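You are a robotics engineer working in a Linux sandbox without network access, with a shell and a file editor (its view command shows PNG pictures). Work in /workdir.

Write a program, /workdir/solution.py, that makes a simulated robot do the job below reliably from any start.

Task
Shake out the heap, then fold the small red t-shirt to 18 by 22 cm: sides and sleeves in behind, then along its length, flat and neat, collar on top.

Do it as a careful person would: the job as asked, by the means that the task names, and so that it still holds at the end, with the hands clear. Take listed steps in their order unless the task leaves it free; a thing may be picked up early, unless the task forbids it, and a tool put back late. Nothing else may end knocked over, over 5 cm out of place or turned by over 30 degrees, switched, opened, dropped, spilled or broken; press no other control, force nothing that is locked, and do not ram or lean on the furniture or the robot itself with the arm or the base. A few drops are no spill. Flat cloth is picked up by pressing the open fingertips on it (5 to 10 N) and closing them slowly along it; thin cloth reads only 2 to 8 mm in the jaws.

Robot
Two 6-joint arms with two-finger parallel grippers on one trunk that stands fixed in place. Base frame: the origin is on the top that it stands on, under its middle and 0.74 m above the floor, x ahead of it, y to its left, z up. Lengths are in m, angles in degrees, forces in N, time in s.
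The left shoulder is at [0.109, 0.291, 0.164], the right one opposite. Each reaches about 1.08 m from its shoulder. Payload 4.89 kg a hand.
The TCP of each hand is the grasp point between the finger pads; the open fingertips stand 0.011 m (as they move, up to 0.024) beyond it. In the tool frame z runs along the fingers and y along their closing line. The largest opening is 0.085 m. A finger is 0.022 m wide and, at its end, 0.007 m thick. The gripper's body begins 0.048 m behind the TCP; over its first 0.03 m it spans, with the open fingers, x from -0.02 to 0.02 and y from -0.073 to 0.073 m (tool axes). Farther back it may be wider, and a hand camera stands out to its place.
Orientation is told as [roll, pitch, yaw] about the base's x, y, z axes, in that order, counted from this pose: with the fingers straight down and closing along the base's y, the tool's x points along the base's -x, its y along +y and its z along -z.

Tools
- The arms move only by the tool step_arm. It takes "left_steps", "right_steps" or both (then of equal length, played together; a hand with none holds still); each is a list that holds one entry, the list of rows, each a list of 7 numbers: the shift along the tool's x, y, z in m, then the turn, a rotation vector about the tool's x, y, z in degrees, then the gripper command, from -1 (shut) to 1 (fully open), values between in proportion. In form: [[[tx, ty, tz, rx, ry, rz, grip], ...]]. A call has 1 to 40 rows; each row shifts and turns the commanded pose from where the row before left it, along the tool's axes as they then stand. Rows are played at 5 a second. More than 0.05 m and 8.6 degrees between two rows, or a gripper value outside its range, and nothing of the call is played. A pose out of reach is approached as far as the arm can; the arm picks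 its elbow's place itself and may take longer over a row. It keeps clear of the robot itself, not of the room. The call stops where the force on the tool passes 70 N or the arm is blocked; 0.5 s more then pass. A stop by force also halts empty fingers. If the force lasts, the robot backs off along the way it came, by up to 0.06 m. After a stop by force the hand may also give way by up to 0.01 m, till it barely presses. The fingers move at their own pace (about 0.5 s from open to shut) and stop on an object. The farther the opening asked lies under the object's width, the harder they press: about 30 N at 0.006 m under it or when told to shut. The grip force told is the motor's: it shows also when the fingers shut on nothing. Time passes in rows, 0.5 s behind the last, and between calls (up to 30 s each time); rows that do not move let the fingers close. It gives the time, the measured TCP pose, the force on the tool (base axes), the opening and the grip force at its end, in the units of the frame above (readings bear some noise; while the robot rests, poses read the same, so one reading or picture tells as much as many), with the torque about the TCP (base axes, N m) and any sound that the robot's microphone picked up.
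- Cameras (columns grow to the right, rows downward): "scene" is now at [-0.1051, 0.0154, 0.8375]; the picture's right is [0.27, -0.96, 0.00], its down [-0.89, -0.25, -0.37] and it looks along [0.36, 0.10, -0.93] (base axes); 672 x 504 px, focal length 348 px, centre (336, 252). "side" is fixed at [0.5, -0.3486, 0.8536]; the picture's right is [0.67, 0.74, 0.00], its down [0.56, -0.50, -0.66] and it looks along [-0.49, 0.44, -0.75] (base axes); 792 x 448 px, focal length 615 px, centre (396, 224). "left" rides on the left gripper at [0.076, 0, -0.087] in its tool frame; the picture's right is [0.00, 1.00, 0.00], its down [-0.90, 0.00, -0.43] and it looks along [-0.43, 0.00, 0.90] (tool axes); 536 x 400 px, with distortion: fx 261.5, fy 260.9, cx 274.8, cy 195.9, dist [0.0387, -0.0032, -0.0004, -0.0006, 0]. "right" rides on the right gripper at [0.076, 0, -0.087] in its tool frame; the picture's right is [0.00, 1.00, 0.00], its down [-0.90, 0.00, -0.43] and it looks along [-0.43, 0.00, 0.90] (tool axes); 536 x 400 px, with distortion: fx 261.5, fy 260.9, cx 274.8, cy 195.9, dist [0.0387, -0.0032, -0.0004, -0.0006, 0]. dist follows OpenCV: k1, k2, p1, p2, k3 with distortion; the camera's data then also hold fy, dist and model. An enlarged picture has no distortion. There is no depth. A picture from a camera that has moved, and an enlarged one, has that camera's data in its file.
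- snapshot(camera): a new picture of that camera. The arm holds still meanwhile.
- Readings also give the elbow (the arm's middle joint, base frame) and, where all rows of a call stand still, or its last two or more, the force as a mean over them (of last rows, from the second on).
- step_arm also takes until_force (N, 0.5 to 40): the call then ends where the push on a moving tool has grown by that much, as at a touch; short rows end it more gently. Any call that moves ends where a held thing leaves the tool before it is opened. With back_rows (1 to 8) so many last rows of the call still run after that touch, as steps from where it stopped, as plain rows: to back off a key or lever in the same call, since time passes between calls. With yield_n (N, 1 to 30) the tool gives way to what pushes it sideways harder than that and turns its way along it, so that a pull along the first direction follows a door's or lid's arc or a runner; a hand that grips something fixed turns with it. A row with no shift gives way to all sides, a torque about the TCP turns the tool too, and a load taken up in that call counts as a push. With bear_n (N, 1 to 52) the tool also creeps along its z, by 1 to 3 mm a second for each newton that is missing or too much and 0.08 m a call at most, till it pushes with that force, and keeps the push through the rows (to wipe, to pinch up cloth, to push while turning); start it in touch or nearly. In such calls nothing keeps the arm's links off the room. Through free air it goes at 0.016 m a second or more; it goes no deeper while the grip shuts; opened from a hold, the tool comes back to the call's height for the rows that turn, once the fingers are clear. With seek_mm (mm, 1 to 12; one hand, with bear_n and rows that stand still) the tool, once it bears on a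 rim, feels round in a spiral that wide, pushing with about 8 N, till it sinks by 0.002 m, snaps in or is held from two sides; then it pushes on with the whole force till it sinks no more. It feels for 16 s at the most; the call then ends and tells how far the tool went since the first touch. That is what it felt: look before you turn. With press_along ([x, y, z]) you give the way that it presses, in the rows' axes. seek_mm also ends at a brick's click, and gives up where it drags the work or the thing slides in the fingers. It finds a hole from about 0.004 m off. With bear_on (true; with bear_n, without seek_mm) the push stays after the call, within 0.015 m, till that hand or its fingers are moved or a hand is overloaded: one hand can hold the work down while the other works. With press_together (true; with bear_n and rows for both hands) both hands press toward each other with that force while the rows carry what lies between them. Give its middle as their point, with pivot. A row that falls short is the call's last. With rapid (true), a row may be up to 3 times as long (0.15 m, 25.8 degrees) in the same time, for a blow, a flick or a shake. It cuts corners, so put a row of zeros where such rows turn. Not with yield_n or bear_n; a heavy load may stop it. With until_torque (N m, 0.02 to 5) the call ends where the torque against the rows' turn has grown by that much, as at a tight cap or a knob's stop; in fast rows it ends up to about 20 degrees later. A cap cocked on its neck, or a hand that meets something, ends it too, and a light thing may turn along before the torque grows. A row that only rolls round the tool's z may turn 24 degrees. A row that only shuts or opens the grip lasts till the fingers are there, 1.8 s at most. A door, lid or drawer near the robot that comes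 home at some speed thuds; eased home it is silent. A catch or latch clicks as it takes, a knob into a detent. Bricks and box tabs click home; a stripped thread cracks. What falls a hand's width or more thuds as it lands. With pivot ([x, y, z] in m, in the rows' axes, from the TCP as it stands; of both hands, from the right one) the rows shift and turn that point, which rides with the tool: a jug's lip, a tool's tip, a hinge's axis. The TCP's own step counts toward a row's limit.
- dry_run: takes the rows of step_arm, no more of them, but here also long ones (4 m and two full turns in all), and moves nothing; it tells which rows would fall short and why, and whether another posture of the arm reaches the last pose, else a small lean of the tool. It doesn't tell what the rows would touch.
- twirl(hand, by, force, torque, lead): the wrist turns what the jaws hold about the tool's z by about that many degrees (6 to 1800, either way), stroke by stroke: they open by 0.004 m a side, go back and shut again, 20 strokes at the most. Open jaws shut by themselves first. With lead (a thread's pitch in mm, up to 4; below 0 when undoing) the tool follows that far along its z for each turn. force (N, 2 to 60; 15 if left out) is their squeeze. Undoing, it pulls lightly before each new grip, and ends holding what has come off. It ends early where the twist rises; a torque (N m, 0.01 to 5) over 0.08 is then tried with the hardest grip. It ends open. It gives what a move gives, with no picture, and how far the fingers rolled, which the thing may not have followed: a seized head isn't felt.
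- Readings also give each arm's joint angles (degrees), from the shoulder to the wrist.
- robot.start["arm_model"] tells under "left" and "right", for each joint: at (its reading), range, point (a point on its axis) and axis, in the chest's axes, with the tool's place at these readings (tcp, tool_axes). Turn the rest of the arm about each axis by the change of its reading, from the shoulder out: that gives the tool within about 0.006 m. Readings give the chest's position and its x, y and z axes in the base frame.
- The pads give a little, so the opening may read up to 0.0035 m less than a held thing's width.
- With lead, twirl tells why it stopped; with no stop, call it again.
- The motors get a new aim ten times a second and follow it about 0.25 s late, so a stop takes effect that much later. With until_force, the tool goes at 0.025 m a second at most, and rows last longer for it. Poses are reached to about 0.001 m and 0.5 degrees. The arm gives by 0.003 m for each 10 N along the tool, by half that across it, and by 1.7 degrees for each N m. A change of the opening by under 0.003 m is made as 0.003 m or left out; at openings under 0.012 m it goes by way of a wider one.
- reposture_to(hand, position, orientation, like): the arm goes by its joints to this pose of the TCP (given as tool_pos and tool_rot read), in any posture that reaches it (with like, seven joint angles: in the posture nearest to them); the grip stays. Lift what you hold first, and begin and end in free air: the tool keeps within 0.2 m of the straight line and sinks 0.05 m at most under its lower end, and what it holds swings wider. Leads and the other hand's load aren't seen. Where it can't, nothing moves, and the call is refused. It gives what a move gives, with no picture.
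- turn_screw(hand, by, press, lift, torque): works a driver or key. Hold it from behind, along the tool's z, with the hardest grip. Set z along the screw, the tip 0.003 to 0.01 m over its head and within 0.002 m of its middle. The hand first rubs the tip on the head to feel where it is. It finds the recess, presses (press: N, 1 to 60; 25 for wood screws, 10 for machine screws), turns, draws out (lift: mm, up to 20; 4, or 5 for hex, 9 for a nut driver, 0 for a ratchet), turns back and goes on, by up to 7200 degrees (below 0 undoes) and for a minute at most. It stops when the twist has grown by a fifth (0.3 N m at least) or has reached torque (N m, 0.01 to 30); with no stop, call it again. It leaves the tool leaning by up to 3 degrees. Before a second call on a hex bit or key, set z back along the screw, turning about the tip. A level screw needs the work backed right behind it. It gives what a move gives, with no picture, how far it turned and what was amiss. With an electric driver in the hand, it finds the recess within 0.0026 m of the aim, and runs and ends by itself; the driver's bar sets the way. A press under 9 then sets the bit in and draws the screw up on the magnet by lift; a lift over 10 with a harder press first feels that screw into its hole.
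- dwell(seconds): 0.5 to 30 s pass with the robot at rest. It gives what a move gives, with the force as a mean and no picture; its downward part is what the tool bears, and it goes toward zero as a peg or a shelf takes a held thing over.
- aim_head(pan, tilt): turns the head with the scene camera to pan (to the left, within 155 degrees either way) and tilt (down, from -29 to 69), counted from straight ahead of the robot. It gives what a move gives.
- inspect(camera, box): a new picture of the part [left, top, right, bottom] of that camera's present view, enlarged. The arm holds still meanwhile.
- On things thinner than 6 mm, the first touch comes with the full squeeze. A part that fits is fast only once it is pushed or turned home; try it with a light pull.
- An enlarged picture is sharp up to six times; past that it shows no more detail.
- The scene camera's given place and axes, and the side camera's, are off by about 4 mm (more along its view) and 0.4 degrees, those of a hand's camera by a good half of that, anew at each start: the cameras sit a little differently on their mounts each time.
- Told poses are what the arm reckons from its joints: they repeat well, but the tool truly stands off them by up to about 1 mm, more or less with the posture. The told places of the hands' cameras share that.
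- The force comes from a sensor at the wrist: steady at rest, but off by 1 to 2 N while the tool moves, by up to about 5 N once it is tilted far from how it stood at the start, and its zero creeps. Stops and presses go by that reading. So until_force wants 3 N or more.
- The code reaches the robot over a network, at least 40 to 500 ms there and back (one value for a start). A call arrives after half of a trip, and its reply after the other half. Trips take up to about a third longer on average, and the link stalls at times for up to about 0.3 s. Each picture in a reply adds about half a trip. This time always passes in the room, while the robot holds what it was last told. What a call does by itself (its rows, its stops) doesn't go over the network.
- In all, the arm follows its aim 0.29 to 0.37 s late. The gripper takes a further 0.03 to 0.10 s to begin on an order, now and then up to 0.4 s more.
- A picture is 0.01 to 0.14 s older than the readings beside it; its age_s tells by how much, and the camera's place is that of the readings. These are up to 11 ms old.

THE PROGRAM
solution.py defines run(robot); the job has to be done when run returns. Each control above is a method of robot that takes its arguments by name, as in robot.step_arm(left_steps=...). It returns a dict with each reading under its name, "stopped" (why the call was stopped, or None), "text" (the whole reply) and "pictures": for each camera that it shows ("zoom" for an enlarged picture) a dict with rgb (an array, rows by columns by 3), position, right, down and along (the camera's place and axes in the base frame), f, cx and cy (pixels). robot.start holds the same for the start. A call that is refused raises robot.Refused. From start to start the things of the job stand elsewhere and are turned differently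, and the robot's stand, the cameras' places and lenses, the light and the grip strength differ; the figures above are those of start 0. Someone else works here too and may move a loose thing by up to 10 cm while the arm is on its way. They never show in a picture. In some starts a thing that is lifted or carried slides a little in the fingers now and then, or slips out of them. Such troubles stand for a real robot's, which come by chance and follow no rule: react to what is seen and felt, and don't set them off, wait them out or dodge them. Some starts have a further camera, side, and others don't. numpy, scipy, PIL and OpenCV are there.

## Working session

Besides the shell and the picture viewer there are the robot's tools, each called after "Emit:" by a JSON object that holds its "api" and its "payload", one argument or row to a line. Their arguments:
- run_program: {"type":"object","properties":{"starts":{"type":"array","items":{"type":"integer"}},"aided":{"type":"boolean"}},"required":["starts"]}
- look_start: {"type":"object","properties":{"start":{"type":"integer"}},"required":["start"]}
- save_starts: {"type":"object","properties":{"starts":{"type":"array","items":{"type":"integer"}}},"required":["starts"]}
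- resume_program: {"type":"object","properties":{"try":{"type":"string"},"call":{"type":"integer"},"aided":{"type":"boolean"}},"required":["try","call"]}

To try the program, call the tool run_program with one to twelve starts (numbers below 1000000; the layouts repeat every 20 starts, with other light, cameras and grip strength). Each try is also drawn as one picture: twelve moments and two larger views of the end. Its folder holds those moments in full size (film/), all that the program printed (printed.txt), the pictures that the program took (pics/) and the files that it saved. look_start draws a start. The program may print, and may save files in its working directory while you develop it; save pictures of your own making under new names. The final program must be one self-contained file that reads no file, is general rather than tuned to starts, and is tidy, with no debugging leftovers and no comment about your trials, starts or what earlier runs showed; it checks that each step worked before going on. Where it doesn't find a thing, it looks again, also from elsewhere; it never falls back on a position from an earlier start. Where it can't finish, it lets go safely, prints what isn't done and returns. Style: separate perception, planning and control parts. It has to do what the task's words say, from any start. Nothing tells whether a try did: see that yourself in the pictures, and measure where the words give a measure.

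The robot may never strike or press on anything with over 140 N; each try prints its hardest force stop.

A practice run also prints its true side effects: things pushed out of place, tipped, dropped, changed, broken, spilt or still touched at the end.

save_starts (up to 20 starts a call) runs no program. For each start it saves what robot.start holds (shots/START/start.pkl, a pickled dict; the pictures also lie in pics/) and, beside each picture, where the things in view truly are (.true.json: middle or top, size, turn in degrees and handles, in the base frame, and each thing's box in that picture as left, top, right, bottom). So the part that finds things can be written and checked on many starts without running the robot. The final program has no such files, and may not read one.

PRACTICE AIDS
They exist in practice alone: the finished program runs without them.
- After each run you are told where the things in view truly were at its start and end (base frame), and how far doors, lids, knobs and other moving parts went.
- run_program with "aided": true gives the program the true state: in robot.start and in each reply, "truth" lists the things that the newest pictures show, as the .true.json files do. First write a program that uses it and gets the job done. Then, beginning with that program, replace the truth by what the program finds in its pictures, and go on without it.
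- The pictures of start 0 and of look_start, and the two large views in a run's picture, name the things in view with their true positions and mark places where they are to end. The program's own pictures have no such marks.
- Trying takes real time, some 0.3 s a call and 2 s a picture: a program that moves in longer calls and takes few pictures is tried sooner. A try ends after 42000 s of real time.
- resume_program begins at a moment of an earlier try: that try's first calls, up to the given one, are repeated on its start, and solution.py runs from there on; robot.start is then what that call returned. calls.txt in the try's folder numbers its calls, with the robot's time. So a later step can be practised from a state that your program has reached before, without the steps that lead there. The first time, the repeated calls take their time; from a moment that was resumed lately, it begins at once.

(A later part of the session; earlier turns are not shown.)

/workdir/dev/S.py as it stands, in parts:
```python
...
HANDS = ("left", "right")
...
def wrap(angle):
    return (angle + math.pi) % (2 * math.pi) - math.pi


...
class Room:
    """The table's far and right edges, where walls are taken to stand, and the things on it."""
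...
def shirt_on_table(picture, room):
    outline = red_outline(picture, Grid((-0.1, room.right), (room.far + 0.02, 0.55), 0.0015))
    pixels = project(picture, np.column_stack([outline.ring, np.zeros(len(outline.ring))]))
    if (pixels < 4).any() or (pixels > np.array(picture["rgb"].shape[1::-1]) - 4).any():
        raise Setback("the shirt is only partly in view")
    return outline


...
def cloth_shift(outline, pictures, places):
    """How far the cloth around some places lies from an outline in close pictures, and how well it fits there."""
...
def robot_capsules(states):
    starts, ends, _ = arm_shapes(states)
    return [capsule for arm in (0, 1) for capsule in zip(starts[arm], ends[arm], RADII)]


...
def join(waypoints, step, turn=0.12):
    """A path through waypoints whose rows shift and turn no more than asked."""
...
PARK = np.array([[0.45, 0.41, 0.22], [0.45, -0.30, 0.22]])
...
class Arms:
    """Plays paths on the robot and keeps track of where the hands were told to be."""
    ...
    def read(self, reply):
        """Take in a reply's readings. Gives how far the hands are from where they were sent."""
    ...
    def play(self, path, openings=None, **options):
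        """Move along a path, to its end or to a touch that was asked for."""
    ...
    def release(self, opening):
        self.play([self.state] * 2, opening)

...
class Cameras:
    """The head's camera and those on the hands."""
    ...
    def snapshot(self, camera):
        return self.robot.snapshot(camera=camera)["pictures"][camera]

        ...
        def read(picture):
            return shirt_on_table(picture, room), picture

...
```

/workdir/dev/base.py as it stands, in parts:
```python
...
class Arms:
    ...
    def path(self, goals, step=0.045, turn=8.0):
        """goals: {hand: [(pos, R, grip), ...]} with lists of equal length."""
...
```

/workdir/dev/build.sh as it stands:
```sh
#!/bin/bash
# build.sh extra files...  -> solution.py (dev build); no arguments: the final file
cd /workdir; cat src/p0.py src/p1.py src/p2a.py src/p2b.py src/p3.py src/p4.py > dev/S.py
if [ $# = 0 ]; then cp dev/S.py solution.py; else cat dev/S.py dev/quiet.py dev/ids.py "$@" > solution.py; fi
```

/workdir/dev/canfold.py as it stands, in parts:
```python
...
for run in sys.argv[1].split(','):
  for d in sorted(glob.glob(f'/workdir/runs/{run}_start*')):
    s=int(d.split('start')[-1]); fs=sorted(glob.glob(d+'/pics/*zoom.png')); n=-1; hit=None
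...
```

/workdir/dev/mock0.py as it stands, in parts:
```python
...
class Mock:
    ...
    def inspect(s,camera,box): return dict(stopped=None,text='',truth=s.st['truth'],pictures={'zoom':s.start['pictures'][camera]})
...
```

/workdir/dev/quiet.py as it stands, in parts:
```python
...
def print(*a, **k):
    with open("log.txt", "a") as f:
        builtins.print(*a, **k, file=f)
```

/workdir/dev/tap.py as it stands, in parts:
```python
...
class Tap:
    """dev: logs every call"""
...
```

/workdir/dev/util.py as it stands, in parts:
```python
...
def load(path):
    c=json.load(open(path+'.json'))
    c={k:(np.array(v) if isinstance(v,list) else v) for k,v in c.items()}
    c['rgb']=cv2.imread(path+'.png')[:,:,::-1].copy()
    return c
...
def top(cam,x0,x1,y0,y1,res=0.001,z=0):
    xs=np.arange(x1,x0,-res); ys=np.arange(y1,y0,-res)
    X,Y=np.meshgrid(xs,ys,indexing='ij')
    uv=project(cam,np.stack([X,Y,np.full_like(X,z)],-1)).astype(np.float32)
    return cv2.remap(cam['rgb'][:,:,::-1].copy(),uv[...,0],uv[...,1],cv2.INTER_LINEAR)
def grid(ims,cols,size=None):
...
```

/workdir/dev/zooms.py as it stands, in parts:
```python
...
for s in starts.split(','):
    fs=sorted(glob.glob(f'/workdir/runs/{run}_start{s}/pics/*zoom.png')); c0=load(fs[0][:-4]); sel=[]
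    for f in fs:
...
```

```bash
cd /workdir; cat runs/025_start109/log.txt | cut -c1-200; ls runs/025_start109/pics | grep png | tr '\n' ' '; python - <<'E'
import sys,glob; sys.path.insert(0,'/workdir/dev')
from util import *
d='/workdir/runs/025_start109/pics/'
ims=[]
for k in ('left','right','zoom'):
    ims+=[cv2.imread(f) for f in sorted(glob.glob(d+f'*_{k}.png'))[-5:]]
cv2.imwrite('/workdir/dev/v.jpg',grid(ims,5,(480,360)),[1,90])
E
```

```text
state [[0.264, -0.1122, 0.0195, -0.0628, -0.1431, -0.0157], [0.3985, -0.1087, 0.0196, -0.0436, -0.1292, 3.1276]] [0.0036 0.0024]
#1 snapshot  {'camera': 'left'} real 6 clock None 
#2 snapshot  {'camera': 'right'} real 10 clock None 
#3 inspect  {'camera': 'scene', 'box': [300, 220, 440, 330]} real 10 clock None 
#4 step_arm 2 {} real 43 clock 214.9 
      l [0.2604, -0.1107, 0.0446] [-3.6, -8.1, -0.9] F [-0.2, -0.3, 1.3] w 0.0156 0.0
      r [0.4018, -0.1099, 0.0449] [-2.5, -7.4, 179.2] F [-0.5, 0.5, 1.2] w 0.0163 0.1
#5 snapshot  {'camera': 'left'} real 3 clock None 
#6 snapshot  {'camera': 'right'} real 4 clock None 
#7 inspect  {'camera': 'scene', 'box': [300, 220, 440, 330]} real 4 clock None 
#8 step_arm 2 {} real 17 clock 216.7 
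      l [0.2601, -0.135, 0.0447] [-3.5, -8.1, -0.9] F [0.2, 0.5, 0.5] w 0.0307 0.0
      r [0.4015, -0.1336, 0.0449] [-2.5, -7.4, 179.2] F [0.2, -0.1, 0.7] w 0.0316 0.0
#9 snapshot  {'camera': 'left'} real 3 clock None 
#10 snapshot  {'camera': 'right'} real 3 clock None 
#11 inspect  {'camera': 'scene', 'box': [300, 220, 440, 330]} real 5 clock None 
#12 step_arm 3 {} real 60 clock 218.6 
      l [0.2603, -0.1706, 0.0443] [-3.5, -8.1, -0.9] F [0.1, 0.5, 0.2] w 0.0307 0.0
      r [0.4022, -0.1705, 0.0447] [-2.6, -7.4, 179.3] F [0.7, 0.3, 0.7] w 0.0316 0.6
#13 snapshot  {'camera': 'left'} real 6 clock None 
#14 snapshot  {'camera': 'right'} real 7 clock None 
#15 inspect  {'camera': 'scene', 'box': [300, 220, 440, 330]} real 8 clock None 
#16 step_arm 3 {} real 51 clock 220.6 
      l [0.2602, -0.1704, 0.1045] [-3.7, -8.2, -0.9] F [0.2, 0.1, 0.0] w 0.0307 0.0
      r [0.4018, -0.1705, 0.1049] [-2.5, -7.3, 179.2] F [0.5, -0.4, 0.5] w 0.0316 0.2
#17 snapshot  {'camera': 'left'} real 5 clock None 
#18 snapshot  {'camera': 'right'} real 8 clock None 
#19 inspect  {'camera': 'scene', 'box': [300, 220, 440, 330]} real 7 clock None 
113_left.png 114_right.png 115_zoom.png 117_left.png 118_right.png 119_zoom.png 121_left.png 122_right.png 123_zoom.png 126_left.png 127_right.png 128_zoom.png 130_left.png 131_right.png 132_zoom.png 
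```

View /workdir/dev/v.jpg

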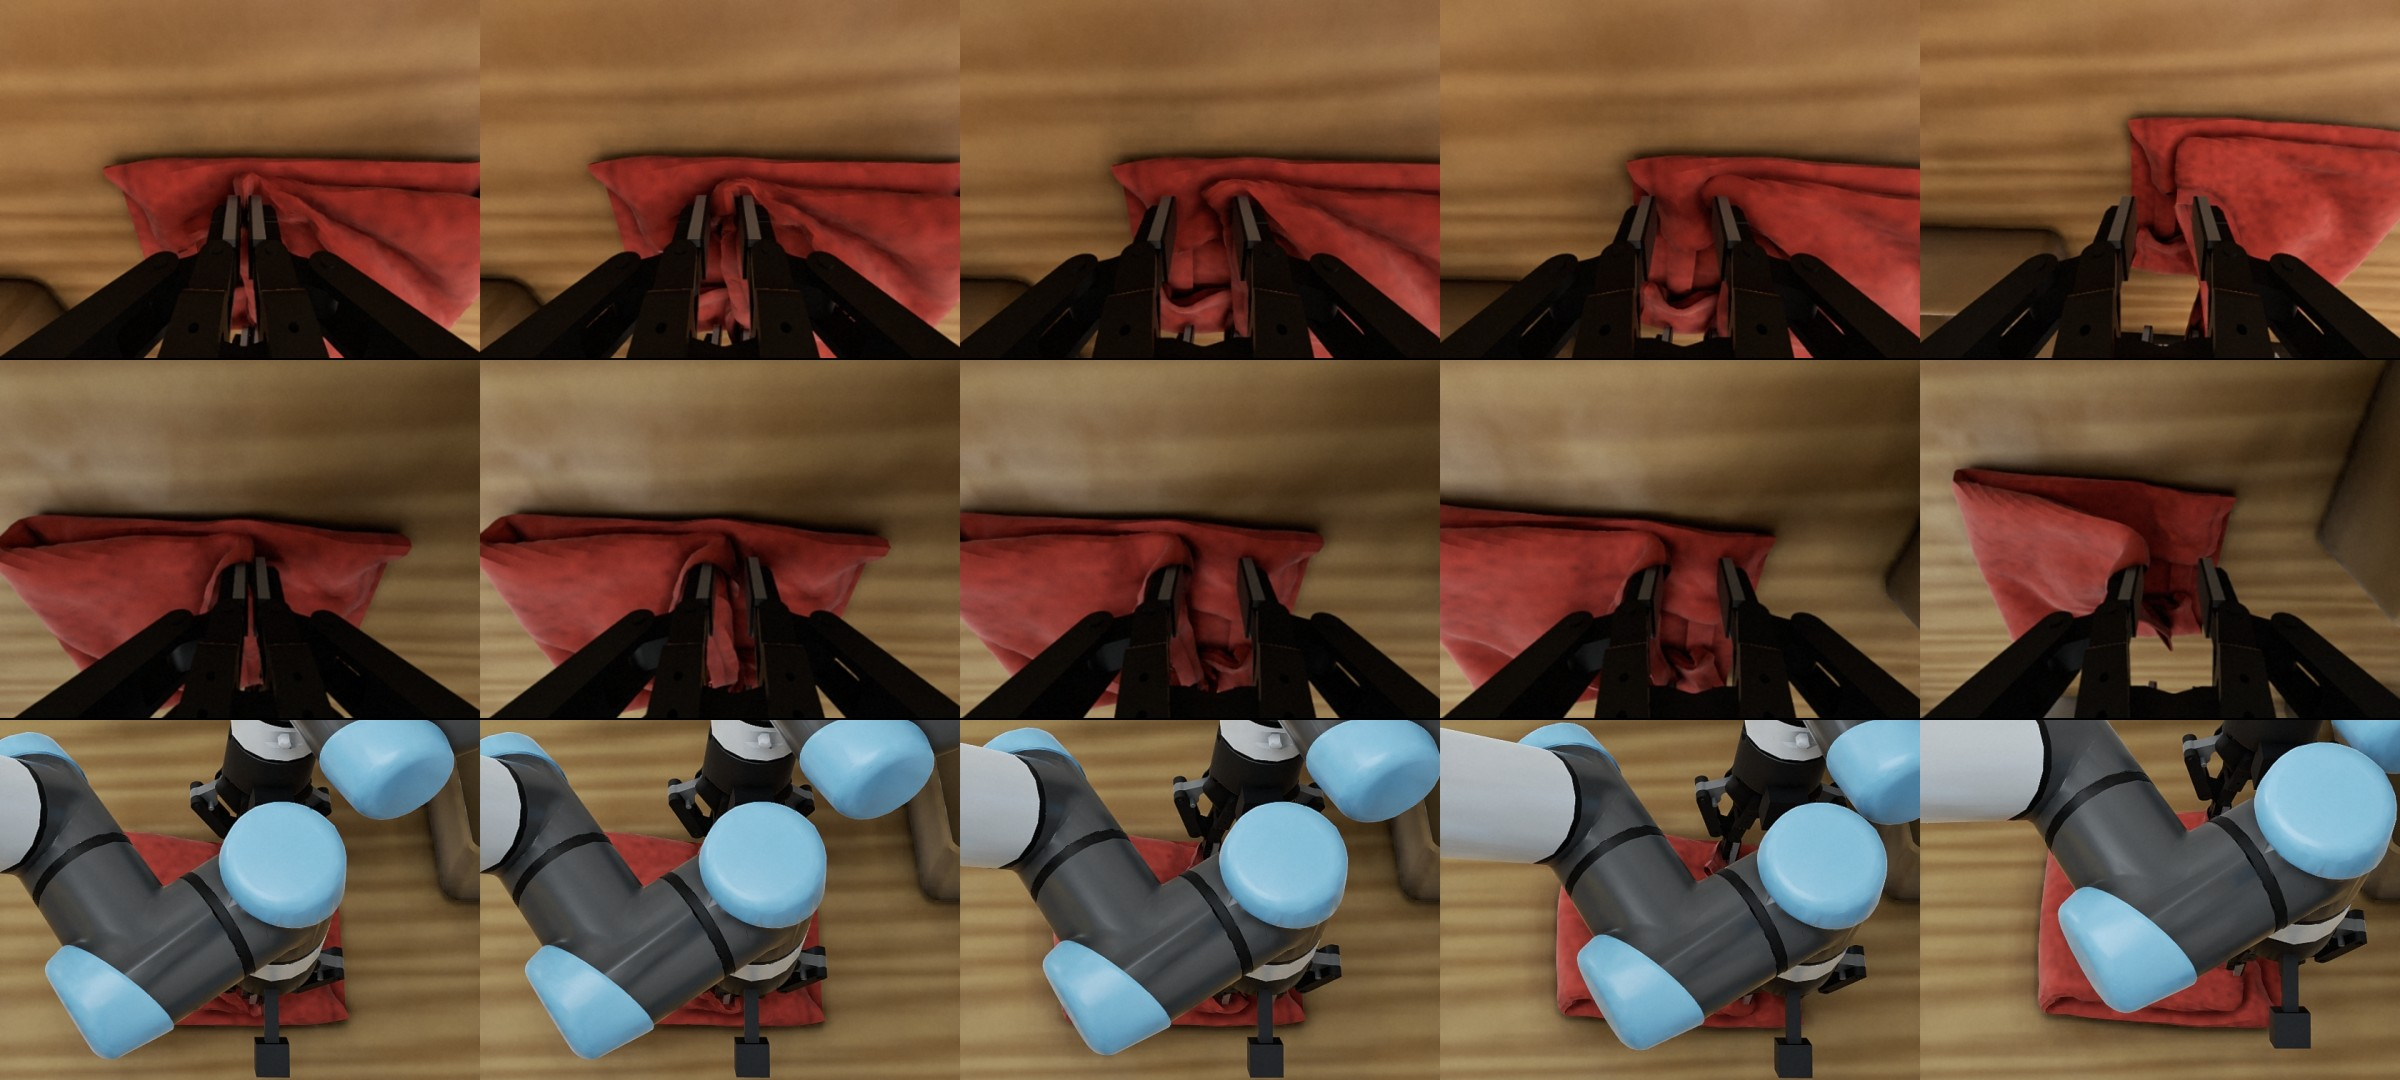

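```bash
cd /workdir; ls runs/024_start109/pics | head -8 | tr '\n' ' '; python - <<'E'
import sys,glob; sys.path.insert(0,'/workdir/dev')
from util import *
d='/workdir/runs/025_start109/pics/'
ims=[]
for k in ('left','right'):
    for f in sorted(glob.glob(d+f'*_{k}.png'))[-5:]:
        im=cv2.imread(f)[170:400,180:370].astype(float); im=(255*(im/255)**0.6).astype(np.uint8)
        ims.append(cv2.resize(im,None,fx=2.5,fy=2.5,interpolation=cv2.INTER_CUBIC))
cv2.imwrite('/workdir/dev/v.jpg',grid(ims,5),[1,90])
E
```

```text
000_left.json 000_left.png 000_right.json 000_right.png 000_scene.json 000_scene.png 000_side.json 000_side.png 
```

View /workdir/dev/v.jpg

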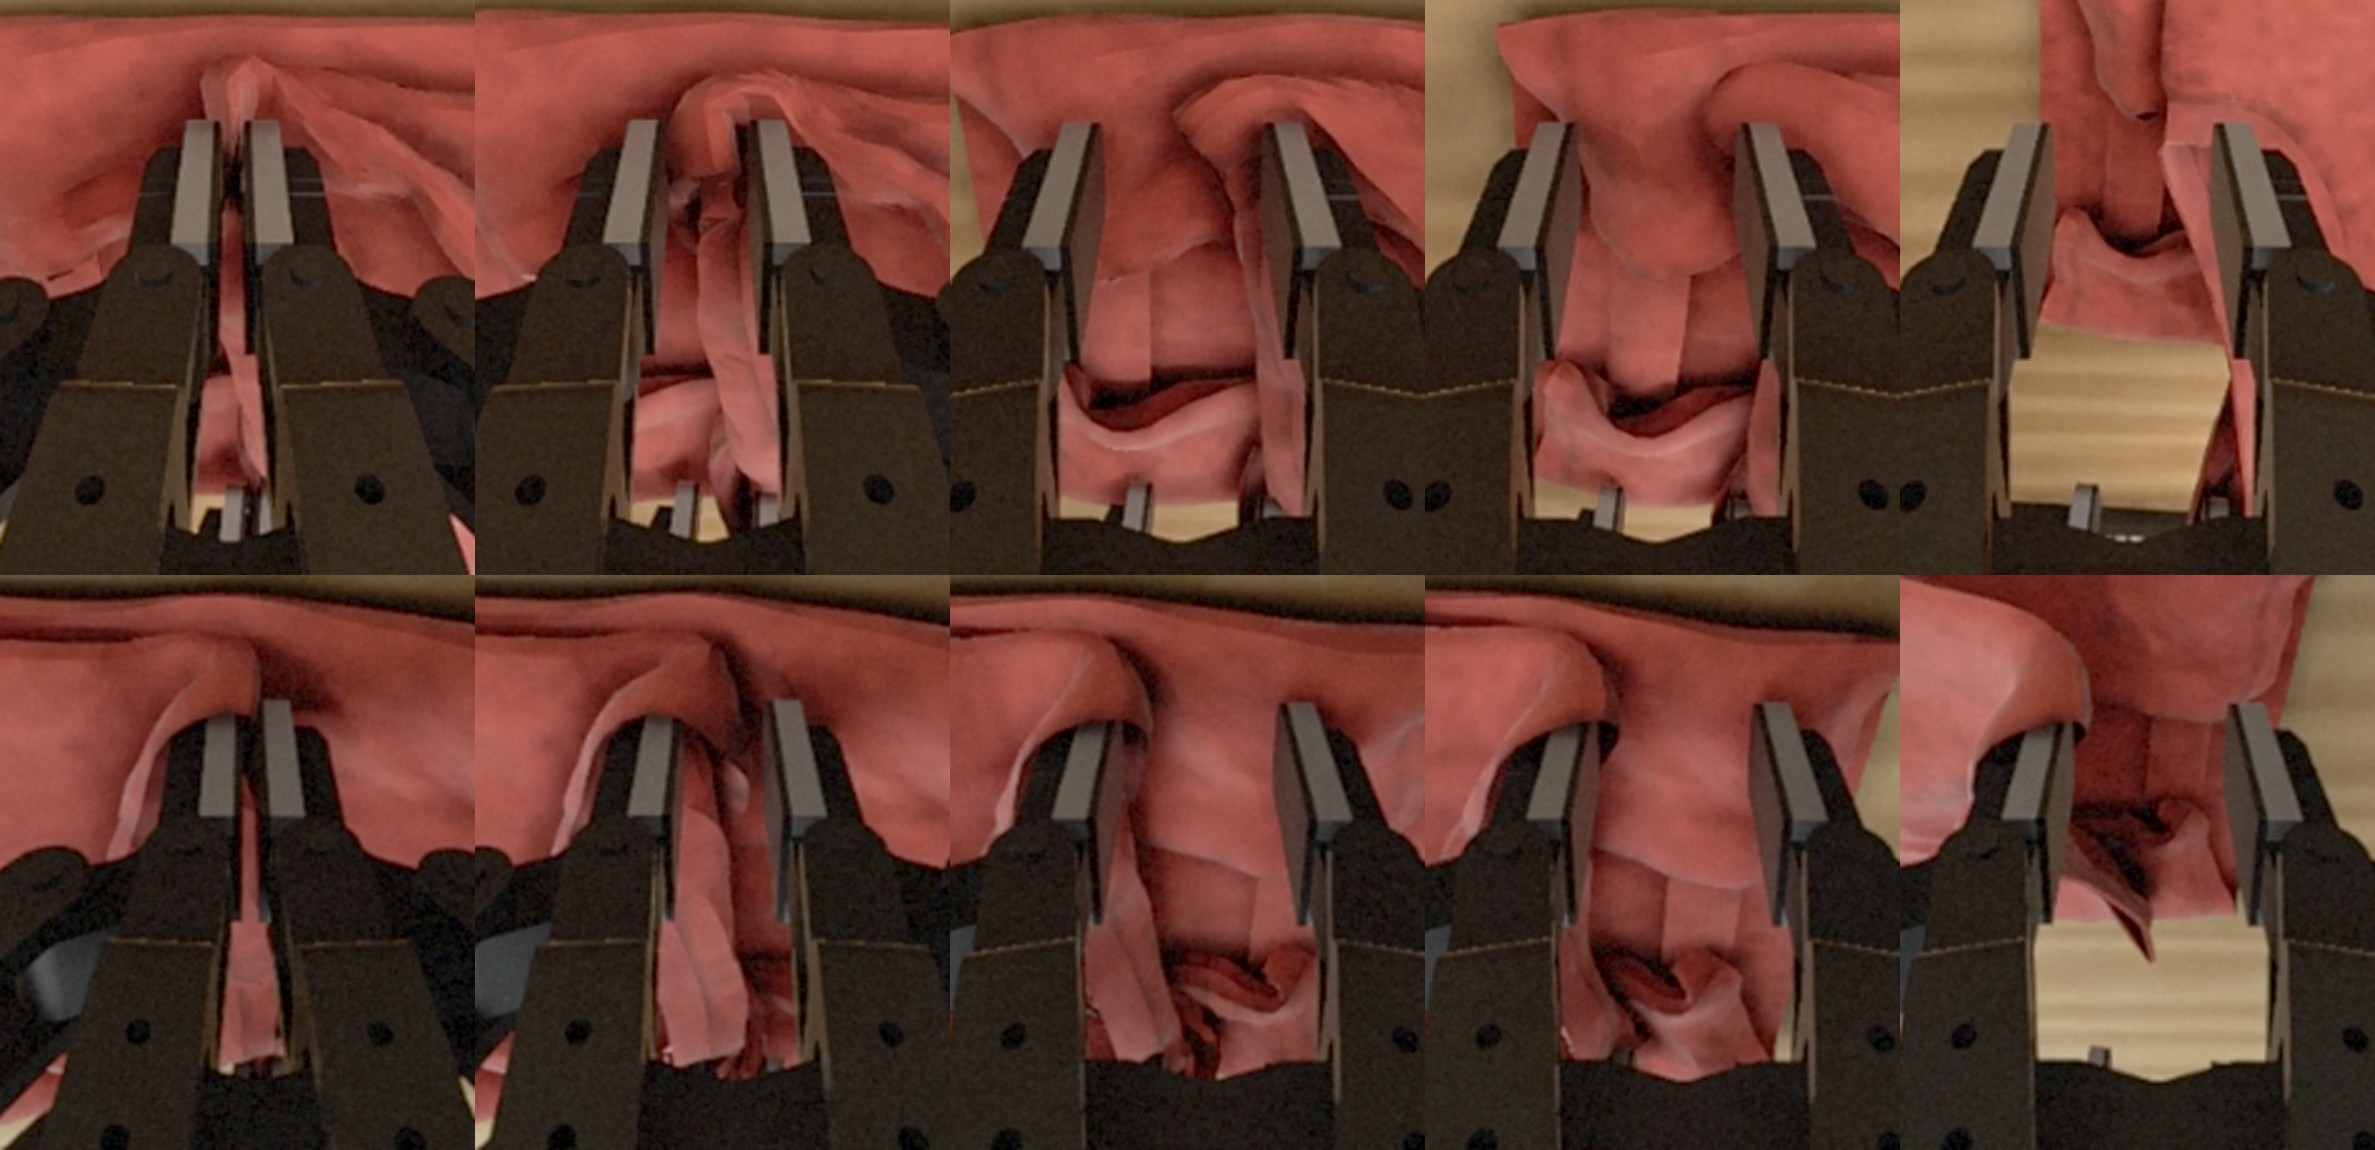

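```bash
cd /workdir; cat > dev/r21.py <<'E'
# dev: ways to leave the length fold
def run(robot):
    r = Tap(robot); arms = Arms(r); cams = Cameras(r)
    arms.opening[:] = 0; arms.read(robot.start)
    def shots():
        cams.snapshot("left"); cams.snapshot("right")
    s0 = arms.state.copy()
    def at(ahead, up, tilt=0):
        s = s0 + np.r_[0, -ahead, up, 0, 0, 0]
        R = Rotation.from_euler("x", math.radians(tilt)) * Rotation.from_euler("xyz", s0[:, 3:])
        e = R.as_euler("xyz"); s[:, 3:] = s0[:, 3:] + wrap(e - s0[:, 3:]); return s
    V(arms, at, shots)
    s = arms.state.copy(); s[:, 2] = np.maximum(s[:, 2], 0.08)
    arms.play(join([arms.state, s], 0.025)[1:]); shots()
    park = np.column_stack([PARK, np.zeros((2, 2)), s[:, 5].clip(-1.6, 1.6)])
    arms.play(join([arms.state, park], 0.04)[1:])
    r.inspect(camera="scene", box=[300, 220, 440, 330])
E
cat > dev/r21v.py <<'E'
def V(arms, at, shots):
    arms.release(0.016)
    arms.play([at(0.012 * k, 0) for k in range(1, 6)], 0.031)
    arms.play([at(0.05, 0.008), at(0.04, 0.016), at(0.03, 0.024)]); shots()
E
cat > dev/rv.py <<'E'
import sys,glob; sys.path.insert(0,'/workdir/dev')
from util import *
ims=[]
for run in sys.argv[1].split(','):
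    d=glob.glob(f'/workdir/runs/{run}_start*')[0]+'/pics/'
    for k in ('left','right'):
        for f in sorted(glob.glob(d+f'*_{k}.png'))[-2:]:
            im=cv2.imread(f)[80:400,110:430].astype(float); ims.append((255*(im/255)**0.7).astype(np.uint8))
    f=sorted(glob.glob(d+'*zoom.png'))[-1]; im=top(load(f[:-4]),0.2,0.52,-0.27,0.09,0.0008,0.02); cv2.putText(im,run,(5,20),0,0.7,(255,255,255),2); ims.append(im)
cv2.imwrite('/workdir/dev/v.jpg',grid(ims,5,(450,400)),[1,90])
E
dev/build.sh dev/tap.py dev/r21.py dev/r21v.py
```

```text
(no output)
```

Emit:
{"api": "resume_program", "payload": {
  "try": "024_start109",
  "call": 88
}}

```text
start 109: the program ran to its end; ended at 224 s after 10 calls; force stops 0; side effects: none; picture: runs/026_start109/film.png
truly, at the start (base frame, m): small red t-shirt middle [0.232, 0.052, 0.032], its own corners (two of the hem, then the upper outer ends) [[0.311, 0.056, 0.001], [0.239, 0.047, 0.001], [0.183, 0.15, 0.001], [0.287, -0.025, 0.001]], the middle of its top edge [0.148, 0.074, 0.005], 20% lying open; welcome sign middle [0.617, -0.114, 0.025], turned -90.0 degrees; ironing basket middle [0.517, -0.411, 0.045], turned 0.0 degrees
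truly, at the end (base frame, m): small red t-shirt middle [0.338, -0.075, 0.014], its own corners (two of the hem, then the upper outer ends) [[0.353, -0.197, 0.004], [0.301, -0.177, 0.009], [0.37, -0.058, 0.022], [0.329, -0.046, 0.016]], the middle of its top edge [0.327, -0.162, 0.009], 29% lying open; ironing basket middle [0.517, -0.411, 0.045], turned 0.0 degrees; welcome sign middle [0.617, -0.114, 0.025], turned -90.0 degrees
```

```bash
cd /workdir; cat > dev/r21v.py <<'E'
def V(arms, at, shots):
    arms.release(0.016)
    arms.play([at(0.012 * k, 0.0, min(25, 7 * k)) for k in range(1, 6)], 0.031); shots()
    arms.play([at(0.07, 0.02, 25), at(0.08, 0.04, 25)])
E
dev/build.sh dev/tap.py dev/r21.py dev/r21v.py
```

```text
(no output)
```

Emit:
{"api": "resume_program", "payload": {
  "try": "024_start109",
  "call": 88
}}

```text
start 109: the program crashed; ended at 217 s after 5 calls; force stops 0; side effects: wj tee is still touched; picture: runs/027_start109/film.png
truly, at the start (base frame, m): small red t-shirt middle [0.232, 0.052, 0.032], its own corners (two of the hem, then the upper outer ends) [[0.311, 0.056, 0.001], [0.239, 0.047, 0.001], [0.183, 0.15, 0.001], [0.287, -0.025, 0.001]], the middle of its top edge [0.148, 0.074, 0.005], 20% lying open; welcome sign middle [0.617, -0.114, 0.025], turned -90.0 degrees; ironing basket middle [0.517, -0.411, 0.045], turned 0.0 degrees
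truly, at the end (base frame, m): small red t-shirt middle [0.332, -0.067, 0.015], its own corners (two of the hem, then the upper outer ends) [[0.355, -0.19, 0.004], [0.303, -0.178, 0.007], [0.363, -0.046, 0.024], [0.322, -0.039, 0.017]], the middle of its top edge [0.323, -0.123, 0.041], 29% lying open; welcome sign middle [0.617, -0.114, 0.025], turned -90.0 degrees; ironing basket middle [0.517, -0.411, 0.045], turned 0.0 degrees
Traceback (most recent call last):
  File "solution.py", line 1286, in run
    V(arms, at, shots)
    ~^^^^^^^^^^^^^^^^^
  File "solution.py", line 1295, in V
    arms.play([at(0.07, 0.02, 25), at(0.08, 0.04, 25)])
    ~~~~~~~~~^^^^^^^^^^^^^^^^^^^^^^^^^^^^^^^^^^^^^^^^^^
  File "solution.py", line 899, in play
    raise Setback("a hand fell short of its path")
<run_path>.Setback: a hand fell short of its path
```

```bash
cd /workdir; python dev/rv.py 026,027
```

```text
Traceback (most recent call last):
  File "/workdir/dev/rv.py", line 9, in <module>
    f=sorted(glob.glob(d+'*zoom.png'))[-1]; im=top(load(f[:-4]),0.2,0.52,-0.27,0.09,0.0008,0.02); cv2.putText(im,run,(5,20),0,0.7,(255,255,255),2); ims.append(im)
      ~~~~~~~~~~~~~~~~~~~~~~~~~~~~~~~~^^^^
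IndexError: list index out of range
```

View /workdir/dev/v.jpg

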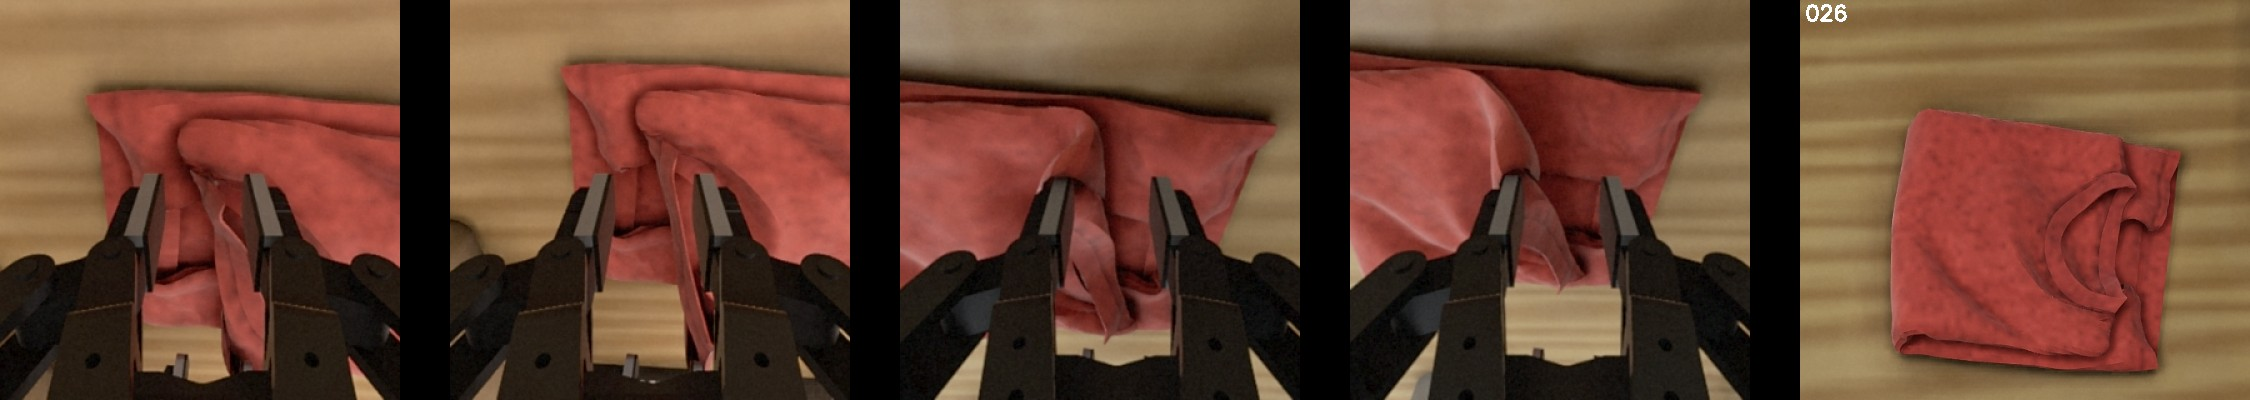

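```bash
cd /workdir; cp dev/clean_024.py solution.py; ls runs | tail -4; cut -c1-160 runs/027_start109/log.txt; python dev/rv.py 026
```

```text
024_start111
025_start109
026_start109
027_start109
#1 step_arm 2 {} real 39 clock 214.3 
      l [0.2605, -0.1107, 0.0445] [-3.6, -8.1, -0.9] F [-0.1, -0.6, 1.1] w 0.0156 0.1
      r [0.4015, -0.1098, 0.0447] [-2.5, -7.4, 179.2] F [-0.3, 0.2, 1.4] w 0.0163 0.0
#2 step_arm 5 {} real 25 clock 215.9 
      l [0.2599, -0.1694, 0.043] [21.7, -6.9, -4.3] F [0.5, 0.4, 0.2] w 0.0307 0.0
      r [0.4019, -0.1525, 0.0427] [-23.2, -7.2, -178.5] F [-0.3, 0.8, 2.7] w 0.0316 0.0
      TEXT ['right hand out of reach, approached as far as the arm can: row 4 (row 4: joint 6 at its end (1 is at the shoulder); short by 0.016 m and 4.0 degree
#3 snapshot  {'camera': 'left'} real 3 clock None 
#4 snapshot  {'camera': 'right'} real 3 clock None 
#5 step_arm 2 {} real 23 clock 217.3 
      l [0.261, -0.1917, 0.0621] [21.6, -6.9, -4.3] F [0.3, 0.5, -0.4] w 0.0307 0.0
      r [0.4017, -0.1532, 0.0437] [-23.1, -7.3, -178.5] F [0.3, 1.1, 1.8] w 0.0316 0.0
      TEXT ['right hand out of reach, approached as far as the arm can: row 1 (row 1: joint 6 at its end (1 is at the shoulder); short by 0.041 m and 4.0 degree
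```

View /workdir/dev/v.jpg

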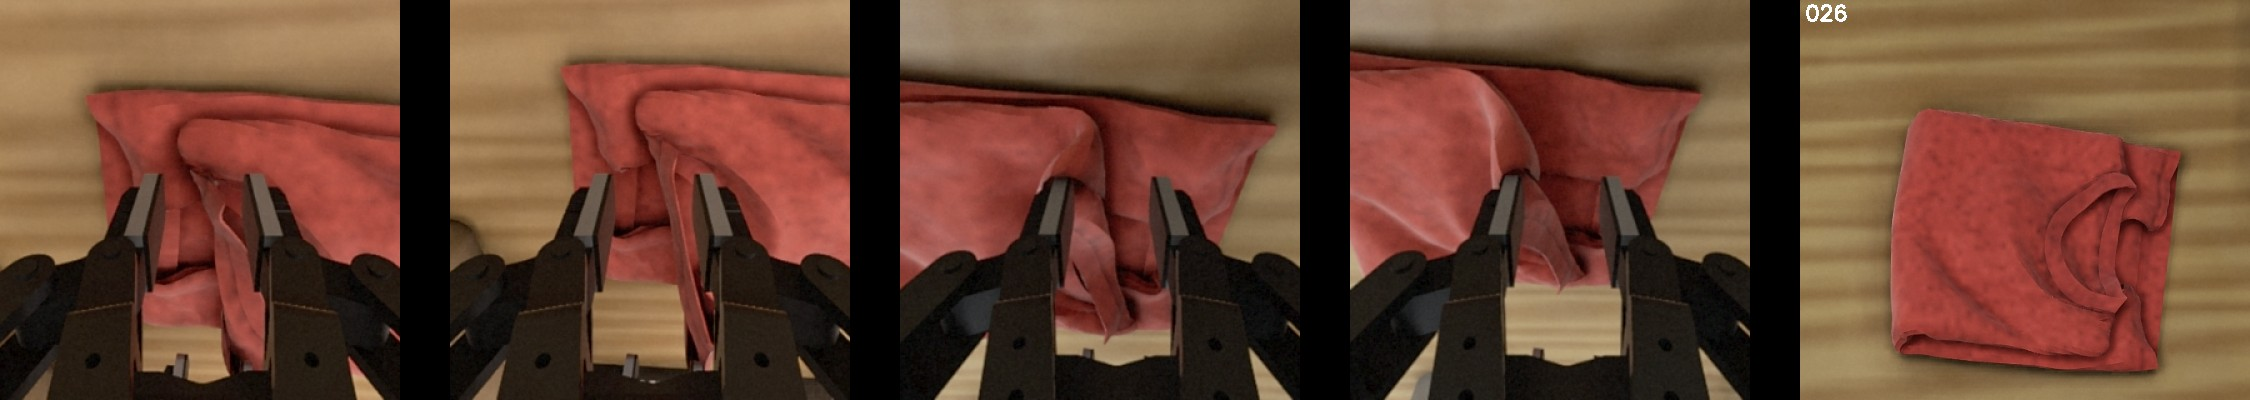

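```bash
cd /workdir; cat > dev/r21v.py <<'E'
def V(arms, at, shots):
    arms.release(0.016)
    arms.play([at(0.012 * k, 0) for k in range(1, 6)], 0.031)
    arms.play([at(0.05, 0.008), at(0.04, 0.016), at(0.03, 0.024), at(0.03, 0.045), at(0.03, 0.065), at(0.03, 0.085)]); shots()
    arms.play([at(0.03, 0.11), at(0.03, 0.135)])
E
dev/build.sh dev/tap.py dev/r21.py dev/r21v.py
```

```text
(no output)
```

Emit:
{"api": "resume_program", "payload": {
  "try": "024_start109",
  "call": 88
}}

```text
start 109: the program ran to its end; ended at 225 s after 11 calls; force stops 0; side effects: none; picture: runs/028_start109/film.png
truly, at the start (base frame, m): small red t-shirt middle [0.232, 0.052, 0.032], its own corners (two of the hem, then the upper outer ends) [[0.311, 0.056, 0.001], [0.239, 0.047, 0.001], [0.183, 0.15, 0.001], [0.287, -0.025, 0.001]], the middle of its top edge [0.148, 0.074, 0.005], 20% lying open; welcome sign middle [0.617, -0.114, 0.025], turned -90.0 degrees; ironing basket middle [0.517, -0.411, 0.045], turned 0.0 degrees
truly, at the end (base frame, m): small red t-shirt middle [0.338, -0.074, 0.014], its own corners (two of the hem, then the upper outer ends) [[0.353, -0.195, 0.004], [0.301, -0.176, 0.009], [0.371, -0.058, 0.022], [0.329, -0.045, 0.016]], the middle of its top edge [0.327, -0.16, 0.009], 29% lying open; ironing basket middle [0.517, -0.411, 0.045], turned 0.0 degrees; welcome sign middle [0.617, -0.114, 0.025], turned -90.0 degrees
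```

```bash
cd /workdir; python dev/rv.py 026,028; cat > dev/r21v.py <<'E'
def V(arms, at, shots):
    arms.release(0.016)
    arms.play([at(0.012 * k, 0) for k in range(1, 4)] + [at(0.036, 0.02), at(0.036, 0.04), at(0.036, 0.06)], 0.031); shots()
    arms.play([at(0.036, 0.085), at(0.036, 0.11), at(0.036, 0.135)])
E
dev/build.sh dev/tap.py dev/r21.py dev/r21v.py
```

```text
(no output)
```

View /workdir/dev/v.jpg

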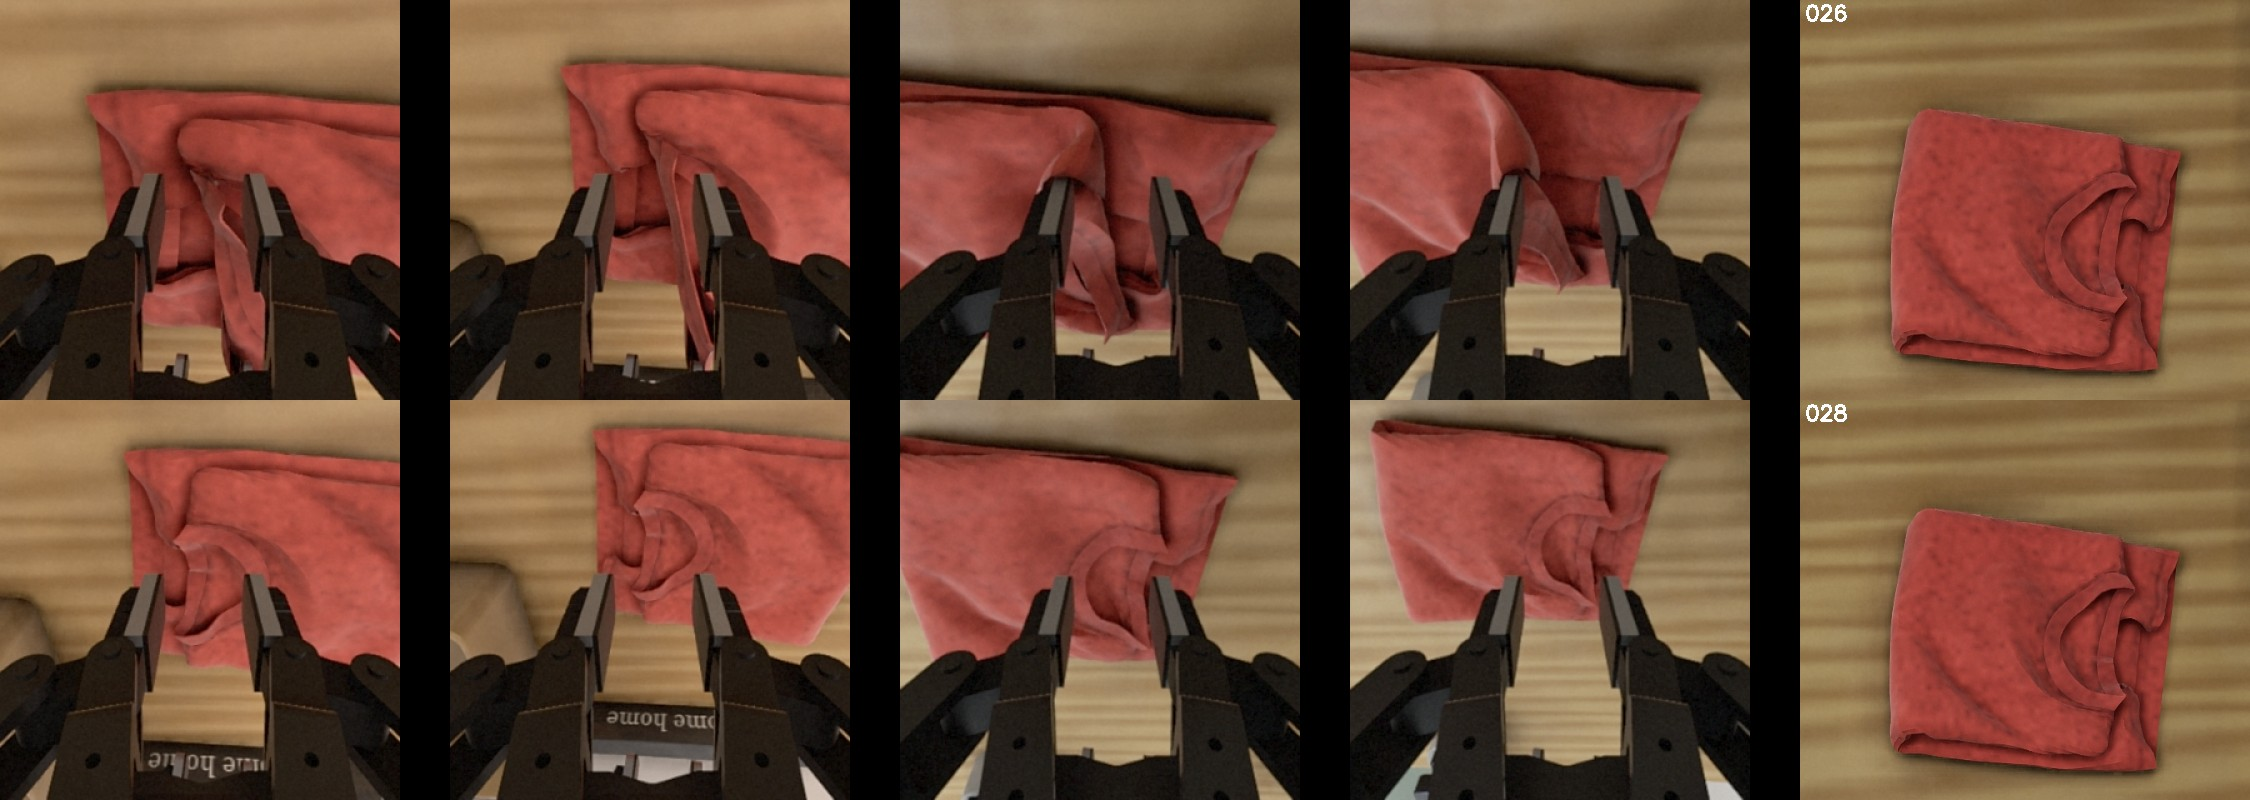

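```bash
cd /workdir; dev/build.sh; cat > dev/fars.py <<'E'
import sys,glob,re,json; sys.path.insert(0,'/workdir/dev')
from S import *; import util
for d in sorted(glob.glob(f'/workdir/runs/{sys.argv[1]}_start*')):
    s=int(d.split('start')[-1])
    st=np.array([[0.539,0.4574,0.31,0,0,0],[0.5566,-0.0719,0.34,0,0,0]])
    try:
        import pickle
        class R: pass
        r=R(); r.start=pickle.load(open(f'/workdir/shots/{s}/start.pkl','rb')); st=Arms(r).state
    except FileNotFoundError:
        c=[util.load(d+f'/pics/000_{h}') for h in HANDS]; st=np.array([[*(k['position']+[0.076,0,-0.11]),0,0,0] for k in c])
    room=Room(util.load(d+'/pics/002_scene'),robot_capsules(st))
    z=sorted(glob.glob(d+'/pics/*zoom.png')); L=sorted(glob.glob(d+'/pics/*left.png'))[1:]; Rr=sorted(glob.glob(d+'/pics/*right.png'))[1:]; out=[]
    for l,r in zip(L,Rr):
        zz=[f for f in z if f<l][-1]; o=shirt_on_table(util.load(zz[:-4]),room); ps=[util.load(l[:-4]),util.load(r[:-4])]
        pl=[]
        for p in ps:
            zt=0.9*p['along']-0.43*p['down']; xt=-0.43*p['along']-0.9*p['down']; pl.append((p['position']-0.076*xt+0.087*zt)[:2])
        sh,fit=cloth_shift(o,ps,np.array(pl)); out.append(f'{np.mean(pl,0)[0]:.2f}:{1000*sh[0]:+.0f}')
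    print(s,'far %.3f'%room.far,out)
E
OMP_NUM_THREADS=1 python dev/fars.py 024; OMP_NUM_THREADS=1 python dev/fars.py 022; grep -h -A0 "welcome" shots/3[2-9]/pics/000_scene.true.json | head -0; python - <<'E'
import json
for s in range(32,44):
    t=json.load(open(f'/workdir/shots/{s}/pics/000_scene.true.json'))
    t=t if isinstance(t,list) else t.get('things',t)
    print(s,[(k.get('middle'),k.get('size')) for k in t if 'sign' in k['name']])
E
```

```text
100 far 0.612 ['0.18:+4', '0.23:+1', '0.28:+5', '0.28:+6', '0.29:+4', '0.12:+6', '0.44:+7', '0.26:+4']
101 far 0.672 ['0.25:-6', '0.30:-6', '0.35:-4', '0.36:-5', '0.18:-7', '0.54:-4', '0.35:-3']
102 far 0.660 ['0.23:+6', '0.28:+6', '0.16:+7', '0.52:+4', '0.34:+6']
103 far 0.664 ['0.24:+3', '0.28:+3', '0.33:+4', '0.16:+1', '0.52:+5', '0.32:+7']
104 far 0.672 ['0.24:-5', '0.30:-3', '0.18:-3', '0.54:-5', '0.37:-6']
105 far 0.668 ['0.24:+0', '0.28:+2', '0.35:+2', '0.16:-2', '0.53:-1', '0.33:+2']
106 far 0.628 ['0.19:-5', '0.25:-5', '0.31:-4', '0.29:-8', '0.13:-3', '0.49:-7', '0.32:-5']
107 far 0.664 ['0.23:+5', '0.30:+1', '0.34:+1', '0.15:+4', '0.52:+4', '0.35:+5']
108 far 0.620 ['0.18:-2', '0.24:-5', '0.11:+0', '0.47:-4', '0.29:-1']
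109 far 0.660 ['0.23:+6', '0.28:+7', '0.34:+10', '0.15:+7', '0.50:+10', '0.33:+5']
110 far 0.716 ['0.27:+9', '0.29:+10', '0.34:+10', '0.17:+12', '0.54:+5', '0.35:+8']
111 far 0.668 ['0.24:+4', '0.29:+5', '0.34:+5', '0.33:+2', '0.17:+3', '0.53:+4', '0.35:+5']
32 far 0.672 ['0.23:-5', '0.30:+2', '0.36:+0', '0.17:+2', '0.53:-2', '0.36:-3', '0.36:-4', '0.36:-1', '0.35:-2', '0.35:-4', '0.35:-4', '0.35:-3']
33 far 0.640 ['0.19:-14', '0.28:-14', '0.15:-11', '0.51:-19', '0.33:-14', '0.31:-15', '0.31:-16', '0.32:+10', '0.33:-17', '0.33:-15', '0.34:-16']
34 far 0.604 ['0.18:+8', '0.23:+11', '0.28:+7', '0.27:+11', '0.10:+8', '0.46:+12', '0.29:+11', '0.30:+9', '0.30:+8', '0.30:+30', '0.30:+9', '0.30:+9', '0.30:+2']
35 far 0.676 ['0.23:+0', '0.29:-3', '0.17:+0', '0.54:-6', '0.37:-2', '0.37:-4', '0.37:-4', '0.37:-4', '0.37:-4', '0.37:-5', '0.36:+8', '0.35:+6', '0.35:+7', '0.35:+5']
36 far 0.672 ['0.24:-3', '0.30:-4', '0.17:-5', '0.53:-4', '0.34:-4', '0.34:-7', '0.34:-6', '0.34:+18', '0.36:-11', '0.36:-9', '0.36:-11']
37 far 0.660 ['0.23:+6', '0.28:+7', '0.34:+7', '0.32:+5', '0.15:+9', '0.52:+7', '0.33:+6', '0.34:+6', '0.34:+6', '0.34:+30', '0.35:+6', '0.35:+6', '0.36:+7']
38 far 0.668 ['0.23:-3', '0.30:+0', '0.33:-5', '0.17:-5', '0.53:-4', '0.34:-3', '0.34:-8', '0.34:-6', '0.34:-5', '0.34:-7', '0.34:-5', '0.35:+26', '0.36:-1', '0.36:-1', '0.36:-7']
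39 far 0.616 ['0.19:-2', '0.24:+1', '0.29:+1', '0.32:-1', '0.12:-2', '0.46:+2', '0.28:-1', '0.28:-1', '0.28:-1', '0.28:+28', '0.29:+4', '0.29:+3', '0.29:+3']
40 far 0.624 ['0.19:-9', '0.25:-7', '0.30:-9', '0.12:-8', '0.48:-6', '0.30:-7', '0.29:-11', '0.29:-13', '0.30:+14', '0.30:-8', '0.30:-9', '0.31:-9']
41 far 0.672 ['0.24:-4', '0.30:-2', '0.35:-2', '0.38:-5', '0.18:-5', '0.53:-2', '0.34:-2', '0.34:-6', '0.34:-5', '0.34:+25', '0.36:-2', '0.36:-2', '0.36:-3']
42 far 0.664 ['0.23:-1', '0.28:+1', '0.34:-2', '0.16:-1', '0.52:-1', '0.35:+0', '0.35:-3', '0.35:-2', '0.34:-2', '0.35:-1', '0.35:-1', '0.34:-2']
43 far 0.664 ['0.24:+0', '0.29:+3', '0.35:+4', '0.32:+2', '0.16:+2', '0.52:+4', '0.34:+4', '0.35:+2', '0.35:+2', '0.35:+30', '0.35:+1', '0.35:+3', '0.35:-1']
32 [(None, [0.3, 0.036, 0.05])]
33 [(None, [0.3, 0.036, 0.05])]
34 [(None, [0.3, 0.036, 0.05])]
35 [(None, [0.3, 0.036, 0.05])]
36 [(None, [0.3, 0.036, 0.05])]
37 [(None, [0.3, 0.036, 0.05])]
38 [(None, [0.3, 0.036, 0.05])]
39 [(None, [0.3, 0.036, 0.05])]
40 [(None, [0.3, 0.036, 0.05])]
41 [(None, [0.3, 0.036, 0.05])]
42 [(None, [0.3, 0.036, 0.05])]
43 [(None, [0.3, 0.036, 0.05])]
```

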